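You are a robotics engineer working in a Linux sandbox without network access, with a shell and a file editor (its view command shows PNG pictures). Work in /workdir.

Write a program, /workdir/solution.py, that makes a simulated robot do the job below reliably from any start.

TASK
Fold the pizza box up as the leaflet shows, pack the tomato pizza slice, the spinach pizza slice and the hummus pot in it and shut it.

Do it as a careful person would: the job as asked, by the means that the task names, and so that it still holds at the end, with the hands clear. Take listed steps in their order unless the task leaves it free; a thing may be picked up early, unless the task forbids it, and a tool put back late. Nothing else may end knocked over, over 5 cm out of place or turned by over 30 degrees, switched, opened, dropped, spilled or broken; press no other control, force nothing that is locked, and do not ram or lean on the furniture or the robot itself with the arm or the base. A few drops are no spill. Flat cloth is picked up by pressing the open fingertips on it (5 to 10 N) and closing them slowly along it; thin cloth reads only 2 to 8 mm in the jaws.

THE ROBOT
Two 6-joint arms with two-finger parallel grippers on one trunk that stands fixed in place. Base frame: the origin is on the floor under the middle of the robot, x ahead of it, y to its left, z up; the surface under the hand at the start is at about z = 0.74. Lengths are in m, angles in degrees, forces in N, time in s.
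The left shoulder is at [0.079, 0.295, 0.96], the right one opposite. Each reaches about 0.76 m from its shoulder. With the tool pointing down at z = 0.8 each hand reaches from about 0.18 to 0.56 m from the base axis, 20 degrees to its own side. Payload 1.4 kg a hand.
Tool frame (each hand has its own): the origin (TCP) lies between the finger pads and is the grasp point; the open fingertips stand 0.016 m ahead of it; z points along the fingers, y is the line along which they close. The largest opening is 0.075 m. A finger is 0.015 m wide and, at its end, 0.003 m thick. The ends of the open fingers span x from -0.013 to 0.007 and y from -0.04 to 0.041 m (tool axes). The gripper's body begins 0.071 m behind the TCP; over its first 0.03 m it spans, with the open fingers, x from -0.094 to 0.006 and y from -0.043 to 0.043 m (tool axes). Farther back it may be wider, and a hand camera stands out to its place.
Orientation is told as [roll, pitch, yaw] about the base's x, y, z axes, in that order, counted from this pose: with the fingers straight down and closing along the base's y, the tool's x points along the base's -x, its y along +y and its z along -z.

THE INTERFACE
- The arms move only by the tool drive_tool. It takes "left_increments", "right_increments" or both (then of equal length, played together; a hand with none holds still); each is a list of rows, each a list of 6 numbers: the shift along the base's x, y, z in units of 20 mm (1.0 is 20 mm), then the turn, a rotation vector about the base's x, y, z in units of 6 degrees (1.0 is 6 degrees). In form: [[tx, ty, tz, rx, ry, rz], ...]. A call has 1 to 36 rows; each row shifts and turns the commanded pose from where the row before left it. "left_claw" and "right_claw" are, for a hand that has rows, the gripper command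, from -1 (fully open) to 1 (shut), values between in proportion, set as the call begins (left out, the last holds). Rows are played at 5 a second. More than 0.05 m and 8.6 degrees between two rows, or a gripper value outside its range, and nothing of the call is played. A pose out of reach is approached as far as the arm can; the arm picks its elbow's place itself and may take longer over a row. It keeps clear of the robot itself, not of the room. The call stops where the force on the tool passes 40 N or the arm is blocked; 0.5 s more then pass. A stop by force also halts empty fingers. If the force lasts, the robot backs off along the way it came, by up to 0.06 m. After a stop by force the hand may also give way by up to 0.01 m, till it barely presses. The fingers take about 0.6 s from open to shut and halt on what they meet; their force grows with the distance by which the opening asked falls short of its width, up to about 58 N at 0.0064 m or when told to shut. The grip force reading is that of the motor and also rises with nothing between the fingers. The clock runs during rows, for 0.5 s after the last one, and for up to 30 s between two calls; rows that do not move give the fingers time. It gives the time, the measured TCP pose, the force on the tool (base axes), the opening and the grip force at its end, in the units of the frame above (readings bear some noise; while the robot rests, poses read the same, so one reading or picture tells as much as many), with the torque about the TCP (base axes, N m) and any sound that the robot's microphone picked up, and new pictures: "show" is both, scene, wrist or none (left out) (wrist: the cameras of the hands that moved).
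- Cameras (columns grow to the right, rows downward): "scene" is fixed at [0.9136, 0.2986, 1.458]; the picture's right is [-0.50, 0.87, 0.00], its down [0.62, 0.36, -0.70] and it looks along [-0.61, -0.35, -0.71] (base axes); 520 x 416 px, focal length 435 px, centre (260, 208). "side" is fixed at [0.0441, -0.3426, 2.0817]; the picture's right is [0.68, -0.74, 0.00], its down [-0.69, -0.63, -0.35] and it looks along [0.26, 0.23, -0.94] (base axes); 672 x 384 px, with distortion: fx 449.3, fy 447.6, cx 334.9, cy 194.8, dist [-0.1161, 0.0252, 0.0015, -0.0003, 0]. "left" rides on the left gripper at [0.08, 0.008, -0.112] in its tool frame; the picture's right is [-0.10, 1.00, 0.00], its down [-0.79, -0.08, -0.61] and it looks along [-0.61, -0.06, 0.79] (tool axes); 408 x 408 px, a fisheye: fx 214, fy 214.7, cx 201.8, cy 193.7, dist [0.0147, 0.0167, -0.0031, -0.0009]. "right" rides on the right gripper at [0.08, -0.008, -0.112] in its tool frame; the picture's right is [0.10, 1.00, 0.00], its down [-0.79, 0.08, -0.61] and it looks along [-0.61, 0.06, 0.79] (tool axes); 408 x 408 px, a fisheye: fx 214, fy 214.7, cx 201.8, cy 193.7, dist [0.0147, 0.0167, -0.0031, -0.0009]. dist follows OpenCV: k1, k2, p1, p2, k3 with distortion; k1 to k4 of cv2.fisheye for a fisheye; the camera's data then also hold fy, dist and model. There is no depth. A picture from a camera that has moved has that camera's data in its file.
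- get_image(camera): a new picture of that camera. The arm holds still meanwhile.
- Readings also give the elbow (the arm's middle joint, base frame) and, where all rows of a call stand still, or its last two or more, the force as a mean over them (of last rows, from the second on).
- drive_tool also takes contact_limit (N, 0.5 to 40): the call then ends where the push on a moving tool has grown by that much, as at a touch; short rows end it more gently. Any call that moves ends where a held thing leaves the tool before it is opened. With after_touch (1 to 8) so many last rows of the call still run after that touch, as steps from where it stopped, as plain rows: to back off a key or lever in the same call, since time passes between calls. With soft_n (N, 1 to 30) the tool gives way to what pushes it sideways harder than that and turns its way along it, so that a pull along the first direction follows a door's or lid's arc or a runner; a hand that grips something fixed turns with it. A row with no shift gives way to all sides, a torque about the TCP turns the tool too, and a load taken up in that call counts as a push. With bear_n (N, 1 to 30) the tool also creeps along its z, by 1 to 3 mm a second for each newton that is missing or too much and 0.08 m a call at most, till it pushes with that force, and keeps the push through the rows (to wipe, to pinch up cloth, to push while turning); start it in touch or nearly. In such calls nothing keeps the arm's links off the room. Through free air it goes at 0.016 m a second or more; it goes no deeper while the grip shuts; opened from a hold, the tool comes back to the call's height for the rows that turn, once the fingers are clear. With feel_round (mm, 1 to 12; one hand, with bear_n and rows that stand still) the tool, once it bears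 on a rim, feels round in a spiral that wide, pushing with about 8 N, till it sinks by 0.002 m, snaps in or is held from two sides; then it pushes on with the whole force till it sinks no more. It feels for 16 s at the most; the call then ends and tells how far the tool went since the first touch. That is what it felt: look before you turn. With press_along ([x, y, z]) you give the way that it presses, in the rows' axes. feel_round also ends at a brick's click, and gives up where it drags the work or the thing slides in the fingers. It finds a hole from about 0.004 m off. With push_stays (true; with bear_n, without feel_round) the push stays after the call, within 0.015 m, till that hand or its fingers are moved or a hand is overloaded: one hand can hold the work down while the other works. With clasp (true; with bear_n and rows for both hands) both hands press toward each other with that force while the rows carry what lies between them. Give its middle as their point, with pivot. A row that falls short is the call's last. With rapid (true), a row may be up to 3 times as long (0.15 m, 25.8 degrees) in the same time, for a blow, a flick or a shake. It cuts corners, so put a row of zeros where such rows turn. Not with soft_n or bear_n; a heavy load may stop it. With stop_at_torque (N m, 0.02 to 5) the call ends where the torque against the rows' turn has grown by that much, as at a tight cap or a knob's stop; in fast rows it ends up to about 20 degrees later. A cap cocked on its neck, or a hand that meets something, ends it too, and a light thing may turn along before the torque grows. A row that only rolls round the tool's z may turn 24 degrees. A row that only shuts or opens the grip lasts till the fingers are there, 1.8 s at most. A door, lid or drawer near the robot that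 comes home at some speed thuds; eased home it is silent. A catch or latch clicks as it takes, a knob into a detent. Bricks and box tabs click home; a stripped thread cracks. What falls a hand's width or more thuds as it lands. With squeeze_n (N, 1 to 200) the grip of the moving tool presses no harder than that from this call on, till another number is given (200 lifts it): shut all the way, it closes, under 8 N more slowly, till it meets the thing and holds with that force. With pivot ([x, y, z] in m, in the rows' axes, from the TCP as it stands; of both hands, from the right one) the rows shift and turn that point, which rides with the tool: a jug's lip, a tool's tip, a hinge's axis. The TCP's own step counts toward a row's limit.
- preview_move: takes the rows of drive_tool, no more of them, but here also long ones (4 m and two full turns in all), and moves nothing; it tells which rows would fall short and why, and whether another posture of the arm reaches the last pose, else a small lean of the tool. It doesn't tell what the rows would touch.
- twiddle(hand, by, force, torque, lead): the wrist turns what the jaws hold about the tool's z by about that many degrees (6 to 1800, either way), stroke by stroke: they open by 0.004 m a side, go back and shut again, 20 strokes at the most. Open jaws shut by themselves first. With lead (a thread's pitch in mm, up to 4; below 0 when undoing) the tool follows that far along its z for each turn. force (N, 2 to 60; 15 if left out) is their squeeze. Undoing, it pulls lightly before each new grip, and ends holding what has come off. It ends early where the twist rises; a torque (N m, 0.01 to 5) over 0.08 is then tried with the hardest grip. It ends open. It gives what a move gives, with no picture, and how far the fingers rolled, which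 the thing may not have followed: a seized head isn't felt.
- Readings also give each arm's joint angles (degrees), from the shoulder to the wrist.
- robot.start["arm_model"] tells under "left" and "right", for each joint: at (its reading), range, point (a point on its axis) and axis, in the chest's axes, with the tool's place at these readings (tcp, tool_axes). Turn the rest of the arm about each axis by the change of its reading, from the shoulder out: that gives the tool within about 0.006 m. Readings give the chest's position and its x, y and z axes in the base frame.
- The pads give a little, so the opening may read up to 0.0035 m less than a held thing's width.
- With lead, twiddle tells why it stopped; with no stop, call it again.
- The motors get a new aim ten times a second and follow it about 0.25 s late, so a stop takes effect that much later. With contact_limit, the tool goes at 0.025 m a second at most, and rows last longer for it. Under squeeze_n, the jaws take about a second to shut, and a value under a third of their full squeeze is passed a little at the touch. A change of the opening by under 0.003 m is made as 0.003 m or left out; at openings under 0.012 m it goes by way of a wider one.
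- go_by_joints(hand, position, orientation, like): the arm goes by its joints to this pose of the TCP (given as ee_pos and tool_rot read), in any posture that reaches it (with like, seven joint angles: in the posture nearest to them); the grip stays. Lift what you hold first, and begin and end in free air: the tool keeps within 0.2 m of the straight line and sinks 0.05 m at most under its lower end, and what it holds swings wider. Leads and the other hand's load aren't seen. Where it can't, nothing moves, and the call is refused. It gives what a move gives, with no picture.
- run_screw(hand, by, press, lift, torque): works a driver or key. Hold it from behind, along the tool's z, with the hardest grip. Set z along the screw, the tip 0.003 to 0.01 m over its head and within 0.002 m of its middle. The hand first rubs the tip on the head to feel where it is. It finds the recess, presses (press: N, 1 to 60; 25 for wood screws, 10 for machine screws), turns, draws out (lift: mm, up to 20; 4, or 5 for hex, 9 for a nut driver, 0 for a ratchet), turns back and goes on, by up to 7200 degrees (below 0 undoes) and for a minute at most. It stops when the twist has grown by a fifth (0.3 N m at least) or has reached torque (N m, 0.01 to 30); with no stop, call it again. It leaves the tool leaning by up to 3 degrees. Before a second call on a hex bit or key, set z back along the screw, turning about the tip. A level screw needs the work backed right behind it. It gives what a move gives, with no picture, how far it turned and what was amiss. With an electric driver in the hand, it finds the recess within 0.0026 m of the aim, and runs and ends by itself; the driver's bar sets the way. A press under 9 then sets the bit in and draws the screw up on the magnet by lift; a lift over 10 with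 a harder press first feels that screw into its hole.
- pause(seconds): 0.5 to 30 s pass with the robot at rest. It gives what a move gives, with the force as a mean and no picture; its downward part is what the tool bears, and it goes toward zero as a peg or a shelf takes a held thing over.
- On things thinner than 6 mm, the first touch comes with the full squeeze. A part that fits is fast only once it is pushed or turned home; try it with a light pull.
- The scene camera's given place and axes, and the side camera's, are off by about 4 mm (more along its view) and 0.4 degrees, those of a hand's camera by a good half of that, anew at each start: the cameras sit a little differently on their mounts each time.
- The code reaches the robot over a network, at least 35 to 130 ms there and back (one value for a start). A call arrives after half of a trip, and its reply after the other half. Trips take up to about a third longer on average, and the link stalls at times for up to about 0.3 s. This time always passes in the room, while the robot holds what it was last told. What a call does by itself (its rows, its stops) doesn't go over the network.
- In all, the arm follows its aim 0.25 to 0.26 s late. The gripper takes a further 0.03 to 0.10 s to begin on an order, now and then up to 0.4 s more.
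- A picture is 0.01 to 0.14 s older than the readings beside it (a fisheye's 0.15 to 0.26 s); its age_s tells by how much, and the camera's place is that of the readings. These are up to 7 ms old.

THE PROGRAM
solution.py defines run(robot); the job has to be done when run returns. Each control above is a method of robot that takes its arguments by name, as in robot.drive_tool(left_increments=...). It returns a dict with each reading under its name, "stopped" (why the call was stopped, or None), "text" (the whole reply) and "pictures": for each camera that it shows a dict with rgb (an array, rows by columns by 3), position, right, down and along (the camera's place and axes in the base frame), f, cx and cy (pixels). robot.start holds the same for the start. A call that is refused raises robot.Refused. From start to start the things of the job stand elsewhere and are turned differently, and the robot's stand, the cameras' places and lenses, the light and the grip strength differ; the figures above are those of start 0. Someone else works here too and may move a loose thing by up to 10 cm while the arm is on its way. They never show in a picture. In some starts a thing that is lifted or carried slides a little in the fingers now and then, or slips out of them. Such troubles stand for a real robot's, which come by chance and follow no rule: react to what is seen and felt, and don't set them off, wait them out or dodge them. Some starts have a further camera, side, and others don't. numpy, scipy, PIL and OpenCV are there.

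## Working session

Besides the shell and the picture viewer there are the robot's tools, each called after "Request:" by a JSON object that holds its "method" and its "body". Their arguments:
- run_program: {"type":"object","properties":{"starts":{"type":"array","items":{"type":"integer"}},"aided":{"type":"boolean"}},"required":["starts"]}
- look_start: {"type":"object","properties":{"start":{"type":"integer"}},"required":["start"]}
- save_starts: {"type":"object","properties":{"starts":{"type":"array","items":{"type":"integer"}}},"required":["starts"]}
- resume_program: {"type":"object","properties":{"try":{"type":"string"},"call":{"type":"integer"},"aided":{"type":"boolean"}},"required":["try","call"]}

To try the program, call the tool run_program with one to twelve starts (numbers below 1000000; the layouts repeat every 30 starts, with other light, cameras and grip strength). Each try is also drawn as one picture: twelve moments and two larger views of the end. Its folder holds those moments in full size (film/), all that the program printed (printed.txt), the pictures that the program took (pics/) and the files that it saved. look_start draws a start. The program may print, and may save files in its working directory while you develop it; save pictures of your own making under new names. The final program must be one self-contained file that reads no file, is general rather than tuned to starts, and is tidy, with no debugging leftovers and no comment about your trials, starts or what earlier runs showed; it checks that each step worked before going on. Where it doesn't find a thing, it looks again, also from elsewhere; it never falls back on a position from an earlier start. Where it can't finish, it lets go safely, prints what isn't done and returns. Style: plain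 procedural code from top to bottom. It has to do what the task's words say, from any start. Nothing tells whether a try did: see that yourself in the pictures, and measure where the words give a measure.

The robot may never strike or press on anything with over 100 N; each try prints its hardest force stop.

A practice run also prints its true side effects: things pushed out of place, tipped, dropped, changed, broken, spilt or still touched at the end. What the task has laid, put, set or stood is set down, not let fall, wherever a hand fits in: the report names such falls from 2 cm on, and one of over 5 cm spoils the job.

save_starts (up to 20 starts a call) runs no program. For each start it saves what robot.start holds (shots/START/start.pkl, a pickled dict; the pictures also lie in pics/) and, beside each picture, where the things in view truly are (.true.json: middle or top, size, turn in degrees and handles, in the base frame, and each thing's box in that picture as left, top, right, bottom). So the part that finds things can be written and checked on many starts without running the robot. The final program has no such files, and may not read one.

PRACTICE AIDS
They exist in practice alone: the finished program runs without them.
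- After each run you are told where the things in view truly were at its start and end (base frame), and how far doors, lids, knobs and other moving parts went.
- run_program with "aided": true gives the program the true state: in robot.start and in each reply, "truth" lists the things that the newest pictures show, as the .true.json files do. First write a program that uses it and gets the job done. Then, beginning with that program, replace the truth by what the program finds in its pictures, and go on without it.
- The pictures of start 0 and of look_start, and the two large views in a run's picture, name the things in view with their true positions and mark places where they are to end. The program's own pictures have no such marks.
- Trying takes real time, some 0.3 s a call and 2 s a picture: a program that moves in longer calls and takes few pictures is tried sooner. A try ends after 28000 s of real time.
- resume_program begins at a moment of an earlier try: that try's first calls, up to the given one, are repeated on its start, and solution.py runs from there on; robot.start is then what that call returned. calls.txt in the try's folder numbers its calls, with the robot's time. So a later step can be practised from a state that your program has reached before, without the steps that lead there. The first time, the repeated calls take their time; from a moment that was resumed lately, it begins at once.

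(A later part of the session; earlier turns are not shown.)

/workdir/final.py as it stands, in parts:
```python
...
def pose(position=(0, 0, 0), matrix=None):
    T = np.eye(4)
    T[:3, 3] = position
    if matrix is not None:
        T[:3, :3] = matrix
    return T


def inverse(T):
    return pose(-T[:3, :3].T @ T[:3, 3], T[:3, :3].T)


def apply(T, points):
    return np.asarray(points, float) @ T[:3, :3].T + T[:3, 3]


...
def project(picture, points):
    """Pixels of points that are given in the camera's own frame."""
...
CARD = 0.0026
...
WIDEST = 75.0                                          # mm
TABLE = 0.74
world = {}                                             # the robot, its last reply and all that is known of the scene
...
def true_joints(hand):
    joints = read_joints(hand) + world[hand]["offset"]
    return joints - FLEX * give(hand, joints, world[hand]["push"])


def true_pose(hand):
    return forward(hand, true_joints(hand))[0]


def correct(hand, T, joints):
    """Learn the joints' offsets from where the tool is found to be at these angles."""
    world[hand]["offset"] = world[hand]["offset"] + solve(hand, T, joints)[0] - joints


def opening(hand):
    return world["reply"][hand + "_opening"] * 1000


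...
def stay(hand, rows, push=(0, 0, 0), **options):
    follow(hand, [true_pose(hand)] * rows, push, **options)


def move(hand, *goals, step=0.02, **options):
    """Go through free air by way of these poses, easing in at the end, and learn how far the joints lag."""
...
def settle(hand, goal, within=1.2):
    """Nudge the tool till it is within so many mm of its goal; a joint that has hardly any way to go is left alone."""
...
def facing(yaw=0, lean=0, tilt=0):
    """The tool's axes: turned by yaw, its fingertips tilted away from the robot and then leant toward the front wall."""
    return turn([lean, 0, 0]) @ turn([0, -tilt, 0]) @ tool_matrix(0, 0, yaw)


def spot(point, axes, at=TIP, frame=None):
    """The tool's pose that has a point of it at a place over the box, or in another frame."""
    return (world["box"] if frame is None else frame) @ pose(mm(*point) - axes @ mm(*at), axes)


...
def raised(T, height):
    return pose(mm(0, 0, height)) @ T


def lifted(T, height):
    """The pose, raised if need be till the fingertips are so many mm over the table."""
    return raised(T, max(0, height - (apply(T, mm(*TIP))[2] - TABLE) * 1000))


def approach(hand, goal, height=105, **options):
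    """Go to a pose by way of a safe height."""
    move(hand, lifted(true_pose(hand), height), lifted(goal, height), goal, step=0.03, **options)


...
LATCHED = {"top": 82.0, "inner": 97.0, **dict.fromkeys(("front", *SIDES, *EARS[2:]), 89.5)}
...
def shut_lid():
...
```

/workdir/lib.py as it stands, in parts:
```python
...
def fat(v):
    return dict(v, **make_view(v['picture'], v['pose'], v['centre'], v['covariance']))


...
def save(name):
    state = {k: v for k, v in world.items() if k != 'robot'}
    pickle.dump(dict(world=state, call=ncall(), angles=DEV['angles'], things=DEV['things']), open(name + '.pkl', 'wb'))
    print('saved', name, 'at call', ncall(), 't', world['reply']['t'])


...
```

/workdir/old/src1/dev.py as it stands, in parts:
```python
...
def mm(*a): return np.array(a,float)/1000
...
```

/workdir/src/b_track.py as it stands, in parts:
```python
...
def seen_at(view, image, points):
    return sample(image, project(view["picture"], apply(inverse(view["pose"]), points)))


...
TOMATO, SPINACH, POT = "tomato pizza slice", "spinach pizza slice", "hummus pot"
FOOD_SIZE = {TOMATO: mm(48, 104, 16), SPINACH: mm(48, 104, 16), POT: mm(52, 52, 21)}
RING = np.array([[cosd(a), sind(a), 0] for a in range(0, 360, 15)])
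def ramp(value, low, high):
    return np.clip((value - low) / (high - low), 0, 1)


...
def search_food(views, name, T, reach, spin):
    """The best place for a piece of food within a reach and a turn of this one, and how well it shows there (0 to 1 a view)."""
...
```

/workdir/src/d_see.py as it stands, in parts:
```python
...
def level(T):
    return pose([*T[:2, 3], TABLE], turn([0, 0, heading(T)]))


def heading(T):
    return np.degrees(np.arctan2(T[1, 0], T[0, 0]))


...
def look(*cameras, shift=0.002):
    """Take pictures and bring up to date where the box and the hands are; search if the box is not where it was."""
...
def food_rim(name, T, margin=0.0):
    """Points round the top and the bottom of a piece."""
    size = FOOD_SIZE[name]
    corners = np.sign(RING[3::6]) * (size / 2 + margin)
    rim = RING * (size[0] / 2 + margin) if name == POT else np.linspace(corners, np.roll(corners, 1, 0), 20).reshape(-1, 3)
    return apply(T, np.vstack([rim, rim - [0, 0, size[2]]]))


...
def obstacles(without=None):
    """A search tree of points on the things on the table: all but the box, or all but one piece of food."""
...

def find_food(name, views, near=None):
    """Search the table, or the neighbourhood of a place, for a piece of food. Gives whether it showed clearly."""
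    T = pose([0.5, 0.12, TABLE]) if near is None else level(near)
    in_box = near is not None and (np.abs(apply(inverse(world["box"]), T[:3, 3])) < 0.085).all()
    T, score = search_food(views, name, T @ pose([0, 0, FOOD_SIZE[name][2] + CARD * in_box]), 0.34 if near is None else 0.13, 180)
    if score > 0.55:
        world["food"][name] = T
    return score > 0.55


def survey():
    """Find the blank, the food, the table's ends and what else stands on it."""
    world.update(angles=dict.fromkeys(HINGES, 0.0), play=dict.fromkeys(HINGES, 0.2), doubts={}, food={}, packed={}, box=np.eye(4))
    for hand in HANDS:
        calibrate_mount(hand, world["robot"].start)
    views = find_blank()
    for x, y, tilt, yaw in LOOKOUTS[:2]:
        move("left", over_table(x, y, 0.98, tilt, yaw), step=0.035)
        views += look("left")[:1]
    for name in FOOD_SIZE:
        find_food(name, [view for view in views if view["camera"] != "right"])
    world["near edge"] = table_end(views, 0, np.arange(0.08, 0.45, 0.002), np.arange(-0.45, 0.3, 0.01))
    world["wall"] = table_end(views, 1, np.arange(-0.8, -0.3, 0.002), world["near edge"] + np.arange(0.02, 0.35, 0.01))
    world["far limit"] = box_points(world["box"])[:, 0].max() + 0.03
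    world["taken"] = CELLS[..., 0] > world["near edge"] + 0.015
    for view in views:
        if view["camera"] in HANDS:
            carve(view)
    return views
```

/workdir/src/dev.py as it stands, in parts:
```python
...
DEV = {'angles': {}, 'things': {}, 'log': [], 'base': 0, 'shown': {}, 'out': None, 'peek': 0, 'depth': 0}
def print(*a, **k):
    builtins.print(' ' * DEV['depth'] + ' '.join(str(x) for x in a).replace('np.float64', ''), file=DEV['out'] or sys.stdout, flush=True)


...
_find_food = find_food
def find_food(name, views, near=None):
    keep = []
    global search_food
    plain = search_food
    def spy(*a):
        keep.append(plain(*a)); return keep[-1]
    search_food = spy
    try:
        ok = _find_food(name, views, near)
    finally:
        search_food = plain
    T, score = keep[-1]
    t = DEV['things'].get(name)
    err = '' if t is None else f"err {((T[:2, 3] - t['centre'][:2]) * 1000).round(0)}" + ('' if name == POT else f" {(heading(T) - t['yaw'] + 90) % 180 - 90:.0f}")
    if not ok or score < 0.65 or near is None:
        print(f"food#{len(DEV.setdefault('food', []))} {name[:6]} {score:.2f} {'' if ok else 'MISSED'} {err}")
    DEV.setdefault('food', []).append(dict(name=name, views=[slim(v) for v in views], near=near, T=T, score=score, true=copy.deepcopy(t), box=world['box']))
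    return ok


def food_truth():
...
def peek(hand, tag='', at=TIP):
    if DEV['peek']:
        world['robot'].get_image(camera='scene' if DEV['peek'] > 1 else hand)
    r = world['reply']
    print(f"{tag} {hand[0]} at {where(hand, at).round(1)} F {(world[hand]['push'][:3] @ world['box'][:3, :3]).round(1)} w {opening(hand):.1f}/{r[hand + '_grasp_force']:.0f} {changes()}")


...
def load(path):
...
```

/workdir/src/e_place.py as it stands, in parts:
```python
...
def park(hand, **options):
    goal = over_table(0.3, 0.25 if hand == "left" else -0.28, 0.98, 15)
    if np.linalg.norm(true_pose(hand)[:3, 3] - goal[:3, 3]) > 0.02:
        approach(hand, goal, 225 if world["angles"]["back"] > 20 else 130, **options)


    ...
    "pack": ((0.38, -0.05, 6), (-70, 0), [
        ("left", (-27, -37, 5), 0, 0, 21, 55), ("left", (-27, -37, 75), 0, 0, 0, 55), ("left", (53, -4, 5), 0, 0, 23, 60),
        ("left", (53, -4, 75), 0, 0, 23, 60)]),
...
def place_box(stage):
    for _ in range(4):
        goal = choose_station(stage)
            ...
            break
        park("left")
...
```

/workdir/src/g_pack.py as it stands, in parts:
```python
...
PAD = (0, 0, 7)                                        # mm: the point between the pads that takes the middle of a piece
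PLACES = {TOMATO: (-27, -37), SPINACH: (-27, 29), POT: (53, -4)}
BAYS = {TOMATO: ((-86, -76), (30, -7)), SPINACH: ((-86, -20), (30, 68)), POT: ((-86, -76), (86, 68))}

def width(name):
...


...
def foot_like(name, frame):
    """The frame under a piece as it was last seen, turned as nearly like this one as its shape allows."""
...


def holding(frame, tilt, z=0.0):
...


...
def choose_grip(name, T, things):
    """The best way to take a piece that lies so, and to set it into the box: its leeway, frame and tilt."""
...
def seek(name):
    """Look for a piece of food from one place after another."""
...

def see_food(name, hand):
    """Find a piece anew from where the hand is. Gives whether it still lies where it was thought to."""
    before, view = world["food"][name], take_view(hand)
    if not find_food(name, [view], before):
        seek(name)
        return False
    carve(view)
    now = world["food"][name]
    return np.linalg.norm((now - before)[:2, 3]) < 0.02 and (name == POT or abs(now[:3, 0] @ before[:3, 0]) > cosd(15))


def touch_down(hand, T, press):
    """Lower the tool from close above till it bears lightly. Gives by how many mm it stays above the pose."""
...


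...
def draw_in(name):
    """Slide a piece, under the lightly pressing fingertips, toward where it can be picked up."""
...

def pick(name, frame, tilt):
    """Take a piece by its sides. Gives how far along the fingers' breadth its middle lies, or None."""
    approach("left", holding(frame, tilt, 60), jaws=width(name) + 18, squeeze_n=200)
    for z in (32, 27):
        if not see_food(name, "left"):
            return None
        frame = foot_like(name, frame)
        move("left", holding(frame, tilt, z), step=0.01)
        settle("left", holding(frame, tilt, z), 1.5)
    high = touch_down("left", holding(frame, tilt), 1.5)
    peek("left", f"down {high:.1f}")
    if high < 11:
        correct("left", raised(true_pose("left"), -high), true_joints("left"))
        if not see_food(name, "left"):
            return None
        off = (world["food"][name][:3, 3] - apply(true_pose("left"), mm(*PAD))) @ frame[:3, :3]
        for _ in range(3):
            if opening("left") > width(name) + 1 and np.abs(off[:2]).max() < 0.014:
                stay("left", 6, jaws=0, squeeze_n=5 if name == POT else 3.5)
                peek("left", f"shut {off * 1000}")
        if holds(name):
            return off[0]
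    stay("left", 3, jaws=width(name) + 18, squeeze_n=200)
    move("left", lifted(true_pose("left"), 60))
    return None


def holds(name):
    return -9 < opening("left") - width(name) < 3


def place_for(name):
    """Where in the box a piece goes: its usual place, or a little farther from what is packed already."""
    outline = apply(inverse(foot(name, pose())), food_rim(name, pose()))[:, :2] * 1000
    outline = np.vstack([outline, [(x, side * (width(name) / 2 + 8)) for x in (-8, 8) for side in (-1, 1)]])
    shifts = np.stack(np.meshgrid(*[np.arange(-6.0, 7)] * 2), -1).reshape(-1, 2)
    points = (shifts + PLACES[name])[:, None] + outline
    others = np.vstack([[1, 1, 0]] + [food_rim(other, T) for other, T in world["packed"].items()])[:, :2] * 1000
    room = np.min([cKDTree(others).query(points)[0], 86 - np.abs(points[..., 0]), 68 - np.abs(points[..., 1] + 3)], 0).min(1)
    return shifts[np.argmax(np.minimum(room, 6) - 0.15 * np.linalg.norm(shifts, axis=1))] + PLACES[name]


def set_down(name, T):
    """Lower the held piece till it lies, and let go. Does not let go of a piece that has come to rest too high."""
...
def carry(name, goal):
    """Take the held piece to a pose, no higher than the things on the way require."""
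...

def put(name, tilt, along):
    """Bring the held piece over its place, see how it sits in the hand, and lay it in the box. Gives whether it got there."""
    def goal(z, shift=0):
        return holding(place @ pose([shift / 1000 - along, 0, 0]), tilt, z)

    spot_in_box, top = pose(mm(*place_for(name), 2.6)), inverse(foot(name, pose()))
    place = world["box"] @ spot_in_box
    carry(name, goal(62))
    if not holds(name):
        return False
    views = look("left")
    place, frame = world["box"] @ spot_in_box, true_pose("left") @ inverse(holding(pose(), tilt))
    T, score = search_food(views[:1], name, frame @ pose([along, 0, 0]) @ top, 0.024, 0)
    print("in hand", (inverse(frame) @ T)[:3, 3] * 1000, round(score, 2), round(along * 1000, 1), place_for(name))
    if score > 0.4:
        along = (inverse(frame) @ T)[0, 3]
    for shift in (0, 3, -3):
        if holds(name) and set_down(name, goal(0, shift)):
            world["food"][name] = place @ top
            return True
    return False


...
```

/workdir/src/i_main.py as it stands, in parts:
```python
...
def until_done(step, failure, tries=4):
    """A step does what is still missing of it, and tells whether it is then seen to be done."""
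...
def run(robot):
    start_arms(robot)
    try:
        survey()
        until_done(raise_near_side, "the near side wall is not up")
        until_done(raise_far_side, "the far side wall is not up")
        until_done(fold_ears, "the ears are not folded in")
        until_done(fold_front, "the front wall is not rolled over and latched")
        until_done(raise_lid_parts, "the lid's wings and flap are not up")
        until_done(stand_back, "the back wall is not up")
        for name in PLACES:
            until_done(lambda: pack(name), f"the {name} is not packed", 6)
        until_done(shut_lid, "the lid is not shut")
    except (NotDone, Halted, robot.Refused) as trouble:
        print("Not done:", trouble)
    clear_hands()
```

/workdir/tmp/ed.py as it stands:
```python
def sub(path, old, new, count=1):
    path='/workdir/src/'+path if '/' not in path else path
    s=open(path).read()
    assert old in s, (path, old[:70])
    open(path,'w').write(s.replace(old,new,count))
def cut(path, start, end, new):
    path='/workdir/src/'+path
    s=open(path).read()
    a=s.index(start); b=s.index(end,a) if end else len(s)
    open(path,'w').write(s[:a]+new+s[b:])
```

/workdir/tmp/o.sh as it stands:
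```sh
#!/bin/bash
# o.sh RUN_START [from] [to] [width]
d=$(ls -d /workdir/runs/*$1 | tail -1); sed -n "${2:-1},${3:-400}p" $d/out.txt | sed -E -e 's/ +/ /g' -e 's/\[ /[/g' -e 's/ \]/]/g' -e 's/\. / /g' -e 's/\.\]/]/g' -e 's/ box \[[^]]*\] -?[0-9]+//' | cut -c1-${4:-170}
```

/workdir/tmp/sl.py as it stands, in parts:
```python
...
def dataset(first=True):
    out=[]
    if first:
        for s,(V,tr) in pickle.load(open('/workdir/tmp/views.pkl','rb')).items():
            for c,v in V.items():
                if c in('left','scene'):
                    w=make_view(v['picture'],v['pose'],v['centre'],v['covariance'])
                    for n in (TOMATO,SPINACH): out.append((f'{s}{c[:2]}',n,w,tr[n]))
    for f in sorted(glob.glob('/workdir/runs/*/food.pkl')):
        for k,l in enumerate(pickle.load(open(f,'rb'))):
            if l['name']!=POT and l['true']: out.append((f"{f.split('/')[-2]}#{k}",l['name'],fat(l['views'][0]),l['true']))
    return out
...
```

```bash
cd /workdir && cat > tmp/t.py <<'EOF'
import sys; sys.path.insert(0,'/workdir/tmp')
from ed import *
cut('d_see.py','def find_food(','def survey():','''def in_box(T):
    return (np.abs(apply(inverse(world["box"]), T[:3, 3])[:2]) < (0.091, 0.081)).all()


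def find_food(name, views, near=pose([0.5, 0.12, TABLE]), reach=0.34):
    """Search the table, or the neighbourhood of a place, for a piece of food. Gives whether it showed clearly."""
    T = level(near) @ pose([0, 0, FOOD_SIZE[name][2] + CARD * (reach < 0.2 and in_box(near))])
    T, score = search_food(views, name, T, reach, 180 if reach > 0.05 else 15)
    if score > 0.55:
        world["food"][name] = T
    return score > 0.55


''')
sub('e_place.py','("left", (-27, -37, 75), 0, 0, 0, 55)','("left", (-27, -37, 75), 0, 0, 7, 55)')
sub('g_pack.py','''BAYS = {TOMATO: ((-86, -76), (30, -7)), SPINACH: ((-86, -20), (30, 68)), POT: ((-86, -76), (86, 68))}''',
'''BAYS = {TOMATO: ((-88, -77), (32, -6)), SPINACH: ((-88, -20), (32, 69)), POT: ((-88, -77), (88, 69))}''')
sub('g_pack.py','''def see_food(name, hand):''','''def see_food(name, hand, reach=0.13):''')
sub('g_pack.py','''    if not find_food(name, [view], before):
        seek''','''    if not any(find_food(name, [view], before, r) for r in sorted({reach, 0.13})):
        seek''')
cut('g_pack.py','def pick(name','def holds(name)','''def pick(name, frame, tilt):
    """Take a piece by its sides. Gives its pose in the frame under the fingers, or None."""
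    approach("left", holding(frame, tilt, 60), jaws=width(name) + 18, squeeze_n=200)
    for z, reach in ((32, 0.13), (27, 0.024)):
        if not see_food(name, "left", reach):
            return None
        frame = foot_like(name, frame)
        move("left", holding(frame, tilt, z), step=0.01)
        settle("left", holding(frame, tilt, z), 1.5)
    high = touch_down("left", holding(frame, tilt), 1.5)
    if high < 11:
        correct("left", raised(true_pose("left"), -high), true_joints("left"))
        if not see_food(name, "left", 0.024):
            return None
        off = (world["food"][name][:3, 3] - apply(true_pose("left"), mm(*PAD))) @ frame[:3, :3]
        for _ in range(3):
            if opening("left") > width(name) + 1 and np.abs(off[:2]).max() < 0.014:
                stay("left", 6, jaws=0, squeeze_n=5 if name == POT else 3.5)
        peek("left", f"high {high:.1f} off {off[:2] * 1000}")
        if holds(name):
            return pose([off[0], 0, 0]) @ inverse(foot_like(name, frame)) @ world["food"][name]
    stay("left", 3, jaws=width(name) + 18, squeeze_n=200)
    move("left", lifted(true_pose("left"), 60))
    return None


''')
sub('g_pack.py','68 - np.abs(points[..., 1] + 3)','73 - np.abs(points[..., 1] + 3)')
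sub('g_pack.py','return -9 < opening','return -12 < opening')
cut('g_pack.py','def put(name, tilt, along):',None,'''def put(name, tilt, seat):
    """Bring the held piece over its place, see how it sits in the hand, and lay it in the box. Gives whether it got there."""
    def under(shift=0):
        return world["box"] @ pose(mm(u + shift, v, 2.6) - [seat[0, 3], 0, 0])

    u, v = place_for(name)
    carry(name, holding(under(), tilt, 62))
    if not holds(name):
        return False
    views = look("left")
    frame = true_pose("left") @ inverse(holding(pose(), tilt))
    T, score = search_food(views[:1], name, frame @ seat, 0.024, 0)
    print("in hand", (inverse(frame) @ T)[:2, 3] * 1000, round(score, 2), "was", round(seat[0, 3] * 1000, 1), "to", u, v)
    if score > 0.45:
        seat[0, 3] = (inverse(frame) @ T)[0, 3]
    for shift in (0, 3, -3):
        if holds(name) and set_down(name, holding(under(shift), tilt)):
            world["food"][name] = under(shift) @ seat
            return True
    return False


def fetch(name):
    """Bring a piece within reach, pick it up and lay it in the box; put it back if that fails with the piece in hand."""
    for _ in range(8):
        rating, frame, tilt = choose_grip(name, world["food"][name], obstacles(name))
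        print("grip", round(rating, 1), frame[:2, 3] * 1000, round(heading(frame)), tilt)
        seat = pick(name, frame, tilt) if rating > 0 else draw_in(name)
        if seat is not None:
            back = true_pose("left")
            try:
                return put(name, tilt, seat)
            finally:
                if holds(name):
                    carry(name, raised(back, 40))
                    set_down(name, back)
    return False


def review():
    """See how the pieces lie in the box."""
    approach("left", spot((-10, 0, 110), facing(tilt=12)), jaws=WIDEST, squeeze_n=200)
    views = look("left")
    for name in PLACES:
        T = world["box"] @ world["packed"].pop(name) if name in world["packed"] else world["food"].get(name)
        if T is not None and in_box(T):
            world["food"].pop(name, None)
            if any(find_food(name, views, T, reach) for reach in (0.024, 0.1)) and in_box(world["food"][name]):
                world["packed"][name] = inverse(world["box"]) @ world["food"].pop(name)
                print(name[0], world["packed"][name][:2, 3] * 1000, round(heading(world["packed"][name])))


def lies_well(name):
    """Whether a piece is in the box, and leaves room for the pieces to come and for the lid's wings and flap."""
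    if name not in world["packed"]:
        return False
    low, high = BAYS[POT if len(world["packed"]) == len(PLACES) else name]
    rim = food_rim(name, world["packed"][name])[:, :2] * 1000
    return (rim > low).all() and (rim < high).all()


def pack(name):
    if not lies_well(name):
        place_box("pack")
        park("right")
        if name in world["packed"]:
            world["food"][name] = world["box"] @ world["packed"].pop(name)
        if name not in world["food"]:
            seek(name)
        if not fetch(name):
            seek(name)
        review()
    return lies_well(name)
''')
sub('i_main.py','for name in PLACES:','for name in 2 * list(PLACES):')
sub('dev.py','def find_food(name, views, near=None):','def find_food(name, views, near=None, reach=0.34):')
sub('dev.py','ok = _find_food(name, views, near)','ok = _find_food(name, views) if near is None else _find_food(name, views, near, reach)')
sub('dev.py',"""f" {(heading(T) - t['yaw'] + 90) % 180 - 90:.0f}")""","""f" {(heading(T) - t['yaw'] + 180) % 360 - 180:.0f}")""")
sub('dev.py',"if not ok or score < 0.65 or near is None:","if not ok or score < 0.65 or near is None or t and name != POT and abs((heading(T) - t['yaw'] + 180) % 360 - 180) > 90:")
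EOF
python3 tmp/t.py; ./build.py - <<'EOF'
load('079_start14/02_stand_back')
world["angles"].update(LATCHED)
world["play"].update(dict.fromkeys(LATCHED, 0.05))
for name in PLACES:
    until_done(lambda: pack(name), name, 2)
    print(food_truth())
DEV['peek'] = 2
shut_lid()
print(food_truth())
EOF
```

```text
2018 lines
```

Request:
{"method": "resume_program", "body": {"try": "079_start14", "call": 497, "aided": true}}

```text
start 14: the program ran to its end; ended at 1451 s after 337 calls; force stops 0; side effects: none; picture: runs/082_start14/film.png
truly, at the start (base frame, m): pizza box middle [0.429, -0.143, 0.741], turned 141.0 degrees; tomato pizza slice middle [0.331, 0.203, 0.748], turned 167.0 degrees; pizza box inside top [0.428, -0.145, 0.743], turned 141.0 degrees; spinach pizza slice middle [0.458, 0.129, 0.748], turned -101.0 degrees; hummus pot middle [0.589, 0.051, 0.75], turned 6.0 degrees; pizza box right back ear middle [0.272, -0.153, 0.741], turned to 0.0 degrees (shut 90.0, open 0.0); pan support middle [0.409, 0.244, 0.781], turned 90.0 degrees; pizza box back wall middle [0.363, -0.226, 0.741], turned to -0.0 degrees (shut 90.0, open 0.0); pizza box right front ear middle [0.406, 0.013, 0.741], turned to -0.0 degrees (shut 90.0, open 0.0); pizza box right lid wing middle [0.215, -0.241, 0.741], turned to 0.0 degrees (shut 90.0, open 0.0); pizza box right side middle [0.338, -0.071, 0.741], turned to 0.0 degrees (shut 90.0, open 0.0); pan support middle [0.453, 0.244, 0.781], turned 90.0 degrees; pizza box lid middle [0.299, -0.305, 0.741], turned to 0.0 degrees (shut 90.0, open 0.0); pan support middle [0.497, 0.244, 0.781], turned 90.0 degrees; drying block middle [0.475, 0.258, 0.752], turned -90.0 degrees; pizza box left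 back ear middle [0.453, -0.298, 0.741], turned to 0.0 degrees (shut 90.0, open 0.0)
truly, at the end (base frame, m): pizza box middle [0.39, -0.053, 0.741], turned -172.0 degrees; tomato pizza slice middle [0.369, -0.097, 0.751], turned -82.0 degrees; pizza box inside top [0.39, -0.055, 0.743], turned -172.0 degrees; spinach pizza slice middle [0.36, -0.035, 0.751], turned -82.0 degrees; hummus pot middle [0.589, 0.051, 0.75], turned 6.0 degrees; pizza box wall top middle [0.378, 0.024, 0.791], turned to 82.1 degrees (shut 90.0, open 0.0); pizza box right side middle [0.299, -0.066, 0.766], turned to 89.4 degrees (shut 90.0, open 0.0); pizza box inner wall middle [0.379, 0.021, 0.767], turned to 97.0 degrees (shut 90.0, open 0.0); pizza box front wall middle [0.378, 0.028, 0.766], turned to 89.5 degrees (shut 90.0, open 0.0); pizza box right front ear middle [0.317, 0.015, 0.766], turned to 89.6 degrees (shut 90.0, open 0.0); pizza box right back ear middle [0.337, -0.142, 0.766], turned to 85.1 degrees (shut 90.0, open 0.0); pizza box lid flap middle [0.424, -0.295, 0.885], turned to 46.3 degrees (shut 90.0, open 0.0); pizza box left side middle [0.481, -0.04, 0.766], turned to 88.8 degrees (shut 90.0, open 0.0); pizza box back wall middle [0.404, -0.153, 0.757], turned to 37.9 degrees (shut 90.0, open 0.0); pizza box right lid wing middle [0.327, -0.236, 0.835], turned to 88.5 degrees (shut 90.0, open 0.0); pizza box left back ear middle [0.465, -0.124, 0.767], turned to 84.4 degrees (shut 90.0, open 0.0)
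truly, parts that move: pizza box right back ear turns from 90 (shut) to 0 (open) degrees: 0 at the start, 0 to 85.3 on the way, 85.1 at the end; pizza box back wall turns from 90 (shut) to 0 (open) degrees: -0 at the start, -0 to 39.1 on the way, 37.9 at the end; pizza box right front ear turns from 90 (shut) to 0 (open) degrees: -0 at the start, -0 to 89.6 on the way, 89.6 at the end; pizza box right lid wing turns from 90 (shut) to 0 (open) degrees: 0 at the start, 0 to 88.5 on the way, 88.5 at the end; pizza box right side turns from 90 (shut) to 0 (open) degrees: 0 at the start, 0 to 89.4 on the way, 89.4 at the end; pizza box lid turns from 90 (shut) to 0 (open) degrees: 0 at the start, -0.4 to 0.1 on the way, -0.4 at the end; pizza box left back ear turns from 90 (shut) to 0 (open) degrees: 0 at the start, 0 to 84.5 on the way, 84.4 at the end; pizza box wall top turns from 90 (shut) to 0 (open) degrees: 82.1 at the start, 82.1 to 82.1 on the way, 82.1 at the end
```

```bash
cd /workdir && tmp/o.sh _start14 1 120
```

```text
> pack tomato pizza slice
 > fetch tomato pizza slice
 grip 15.4 [328.8 207.5] -103 7
 > pick tomato pizza slice 7
 high 1.2 off [0.6 1.1] l at [-34.5 264.4 1.3] F [0 0 0] w 42.9/2 
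 > put tomato pizza slice 7
 look#0 left 0.88 corr [-2 -1 -4] err [-4 6] -0.6 
 in hand [0.1 2.3] 0.74 was 0.6 to -27.0 -37.0
 set 1.8 l at [-26.3 -38.6 5.5] F [0 0 -1.5] w 42.6/3 
 look#1 left 0.77 corr [-2 1 3] err [-4 2] -0.3 {lid: 0} 
 t [-25.1 -34.5] -91
saved 01_pack_tomato_pizza_slice at call 522 t 1006.8
t [-27 -40 11] 90 | s [93 170 8] 71 | h [211 74 10] 178
> pack spinach pizza slice
 > fetch spinach pizza slice
 grip 34.5 [454.8 133.9] -11 7
 > pick spinach pizza slice 7
 high 2.4 off [2.2 0.7] l at [83.4 173.5 1.5] F [0 0 0] w 41.8/4 
 > put spinach pizza slice 7
 look#2 left 0.81 corr [3 -1 4] err [-5 0] -0.2 OFF {back: 44/39}
 in hand [1.7 2.3] 0.89 was 2.2 to -27.0 29.0
 set 5.7 l at [-27.9 28.6 9.3] F [0 0 -1.5] w 41.8/3 
 look#3 left 0.82 corr [-1 1 0] err [-5 -1] -0.0 OFF {back: 44/38}
 t [-23.9 -35.9] -90
 s [-28.6 26] -90
saved 02_pack_spinach_pizza_slice at call 544 t 1044.5
t [-27 -41 11] 90 | s [-27 22 11] 90 | h [212 75 10] 178
> pack hummus pot
 > fetch hummus pot
 grip 14.2 [586 53.2] -30 27
 > pick hummus pot 27
 food#10 hummus 0.64 err [5 -2]
 food#11 hummus 0.50 MISSED err [-6 8]
 food#12 hummus 0.50 MISSED err [-6 8]
 food#13 hummus 1.27 err [-6 3]
 grip 15.8 [583.5 54.2] -30 27
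 > pick hummus pot 27
 food#16 hummus 0.31 MISSED err [-1 -8]
 food#17 hummus 0.31 MISSED err [-1 -8]
 food#18 hummus 1.18 err [-4 4]
 grip 15.0 [585 55] -30 27
 > pick hummus pot 27
 food#21 hummus 0.27 MISSED err [0 -8]
 food#22 hummus 0.27 MISSED err [0 -8]
 food#23 hummus 1.24 err [-5 1]
 grip 14.7 [584.2 52.5] -30 27
 > pick hummus pot 27
 food#26 hummus 0.31 MISSED err [-12 15]
 food#27 hummus 0.31 MISSED err [-12 15]
 food#28 hummus 1.25 err [-4 4]
 grip 15.0 [585 55] -30 27
 > pick hummus pot 27
 food#31 hummus 0.28 MISSED err [-2 -7]
 food#32 hummus 0.28 MISSED err [-2 -7]
 food#33 hummus 1.22 err [-4 4]
 grip 14.9 [585 55] -30 27
 > pick hummus pot 27
 food#36 hummus 0.33 MISSED err [-12 13]
 food#37 hummus 0.33 MISSED err [-12 13]
 food#38 hummus 1.17 err [-4 4]
 grip 15.0 [585 55] -30 27
 > pick hummus pot 27
 food#41 hummus 0.29 MISSED err [-7 -0]
 food#42 hummus 0.29 MISSED err [-7 -0]
 food#43 hummus 1.23 err [-4 4]
 grip 15.0 [585 55] -30 27
 > pick hummus pot 27
 food#46 hummus 0.34 MISSED err [-14 17]
 food#47 hummus 0.34 MISSED err [-14 17]
 food#48 hummus 1.19 err [-6 4]
 food#49 hummus 1.19 err [-6 2]
 look#4 left 0.88 corr [-0 -1 7] err [-2 1] -0.4 
 t [-27.4 -39.6] -89
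 s [-29.1 23.2] -88
saved 03_pack_hummus_pot at call 690 t 1248.8
> pack hummus pot
 > fetch hummus pot
 grip 15.9 [583.5 53.2] -30 27
 > pick hummus pot 27
 food#54 hummus 0.46 MISSED err [-6 5]
 food#55 hummus 0.46 MISSED err [-6 5]
 food#56 hummus 1.04 err [-4 4]
 grip 14.9 [585.5 55.2] -30 27
 > pick hummus pot 27
 food#59 hummus 0.30 MISSED err [-11 8]
 food#60 hummus 0.30 MISSED err [-11 8]
 food#61 hummus 1.04 err [-4 4]
 grip 14.9 [585.5 55.2] -30 27
 > pick hummus pot 27
 food#64 hummus 0.31 MISSED err [-12 7]
 food#65 hummus 0.31 MISSED err [-12 7]
 food#66 hummus 1.03 err [-4 5]
 grip 15.1 [585.5 56] -30 27
 > pick hummus pot 27
 food#69 hummus 0.30 MISSED err [-11 10]
 food#70 hummus 0.30 MISSED err [-11 10]
 food#71 hummus 1.03 err [-4 4]
 grip 14.9 [585.5 55.2] -30 27
 > pick hummus pot 27
 food#74 hummus 0.29 MISSED err [-11 10]
 food#75 hummus 0.29 MISSED err [-11 10]
 food#76 hummus 1.04 err [-5 1]
 grip 14.8 [584.2 52.5] -30 27
 > pick hummus pot 27
 food#79 hummus 0.34 MISSED err [-10 9]
 food#80 hummus 0.34 MISSED err [-10 9]
 food#81 hummus 1.04 err [-4 4]
 grip 14.9 [585.5 55.2] -30 27
 > pick hummus pot 27
 food#84 hummus 0.26 MISSED err [-11 8]
 food#85 hummus 0.26 MISSED err [-11 8]
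 food#86 hummus 1.05 err [-4 4]
 grip 14.9 [585.5 55.2] -30 27
 > pick hummus pot 27
 food#89 hummus 0.30 MISSED err [-10 6]
 food#90 hummus 0.30 MISSED err [-10 6]
 food#91 hummus 1.03 err [-4 4]
 food#92 hummus 1.03 err [-4 4]
 look#5 left 0.88 corr [-1 1 5] err [-2 3] -0.6 
 t [-26.2 -39.3] -90
```

```bash
cd /workdir && python3 - <<'EOF'
import sys; sys.path.insert(0,'/workdir/tmp')
from pot import *
np.set_printoptions(precision=2)
F=pickle.load(open('/workdir/runs/082_start14/food.pkl','rb'))
ims=[]
for k in (9,10,11,16,26,46):
    l=F[k]; v=fat(l['views'][0]); T=l['T']
    im=v['picture']['rgb'].copy()
    for p in project(v['picture'],apply(inverse(v['pose']),apply(T,RING*.026))): cv2.circle(im,tuple(p.round().astype(int).tolist()),0,(255,0,0),-1)
    s=v['shade']; y=(ramp(s[...,1]-s[...,2],-.05,.5)*255).astype(np.uint8)
    ims.append(np.vstack([cv2.resize(x[80:230,125:275],None,fx=1.7,fy=1.7) for x in (im,np.dstack([y]*3))]))
    P=apply(T,RING*.02)[None]; q=seen_at(v,s,P)[0]
    print(k,round(float(l['score']),2),'bright',np.percentile(q[:,:2].mean(1),[10,50,90]),'red',np.percentile(q[:,0]-q[:,1],[10,50,90]),'yel',np.percentile(q[:,1]-q[:,2],[10,50,90]))
Image.fromarray(np.hstack(ims)).save('/workdir/tmp/m.png')
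EOF
```

```text
9 1.0 bright [-0.35 -0.19  0.  ] red [0.05 0.08 0.11] yel [0.15 0.21 0.27]
10 0.64 bright [-0.66 -0.47 -0.12] red [0.06 0.11 0.15] yel [0.15 0.23 0.26]
11 0.5 bright [-0.79 -0.7  -0.29] red [0.07 0.12 0.13] yel [0.18 0.21 0.27]
16 0.31 bright [-0.82 -0.5  -0.35] red [0.04 0.08 0.13] yel [0.08 0.12 0.21]
26 0.31 bright [-0.9  -0.71 -0.57] red [0.11 0.13 0.16] yel [0.19 0.27 0.38]
46 0.34 bright [-0.77 -0.66 -0.5 ] red [0.09 0.11 0.15] yel [0.18 0.21 0.36]
```

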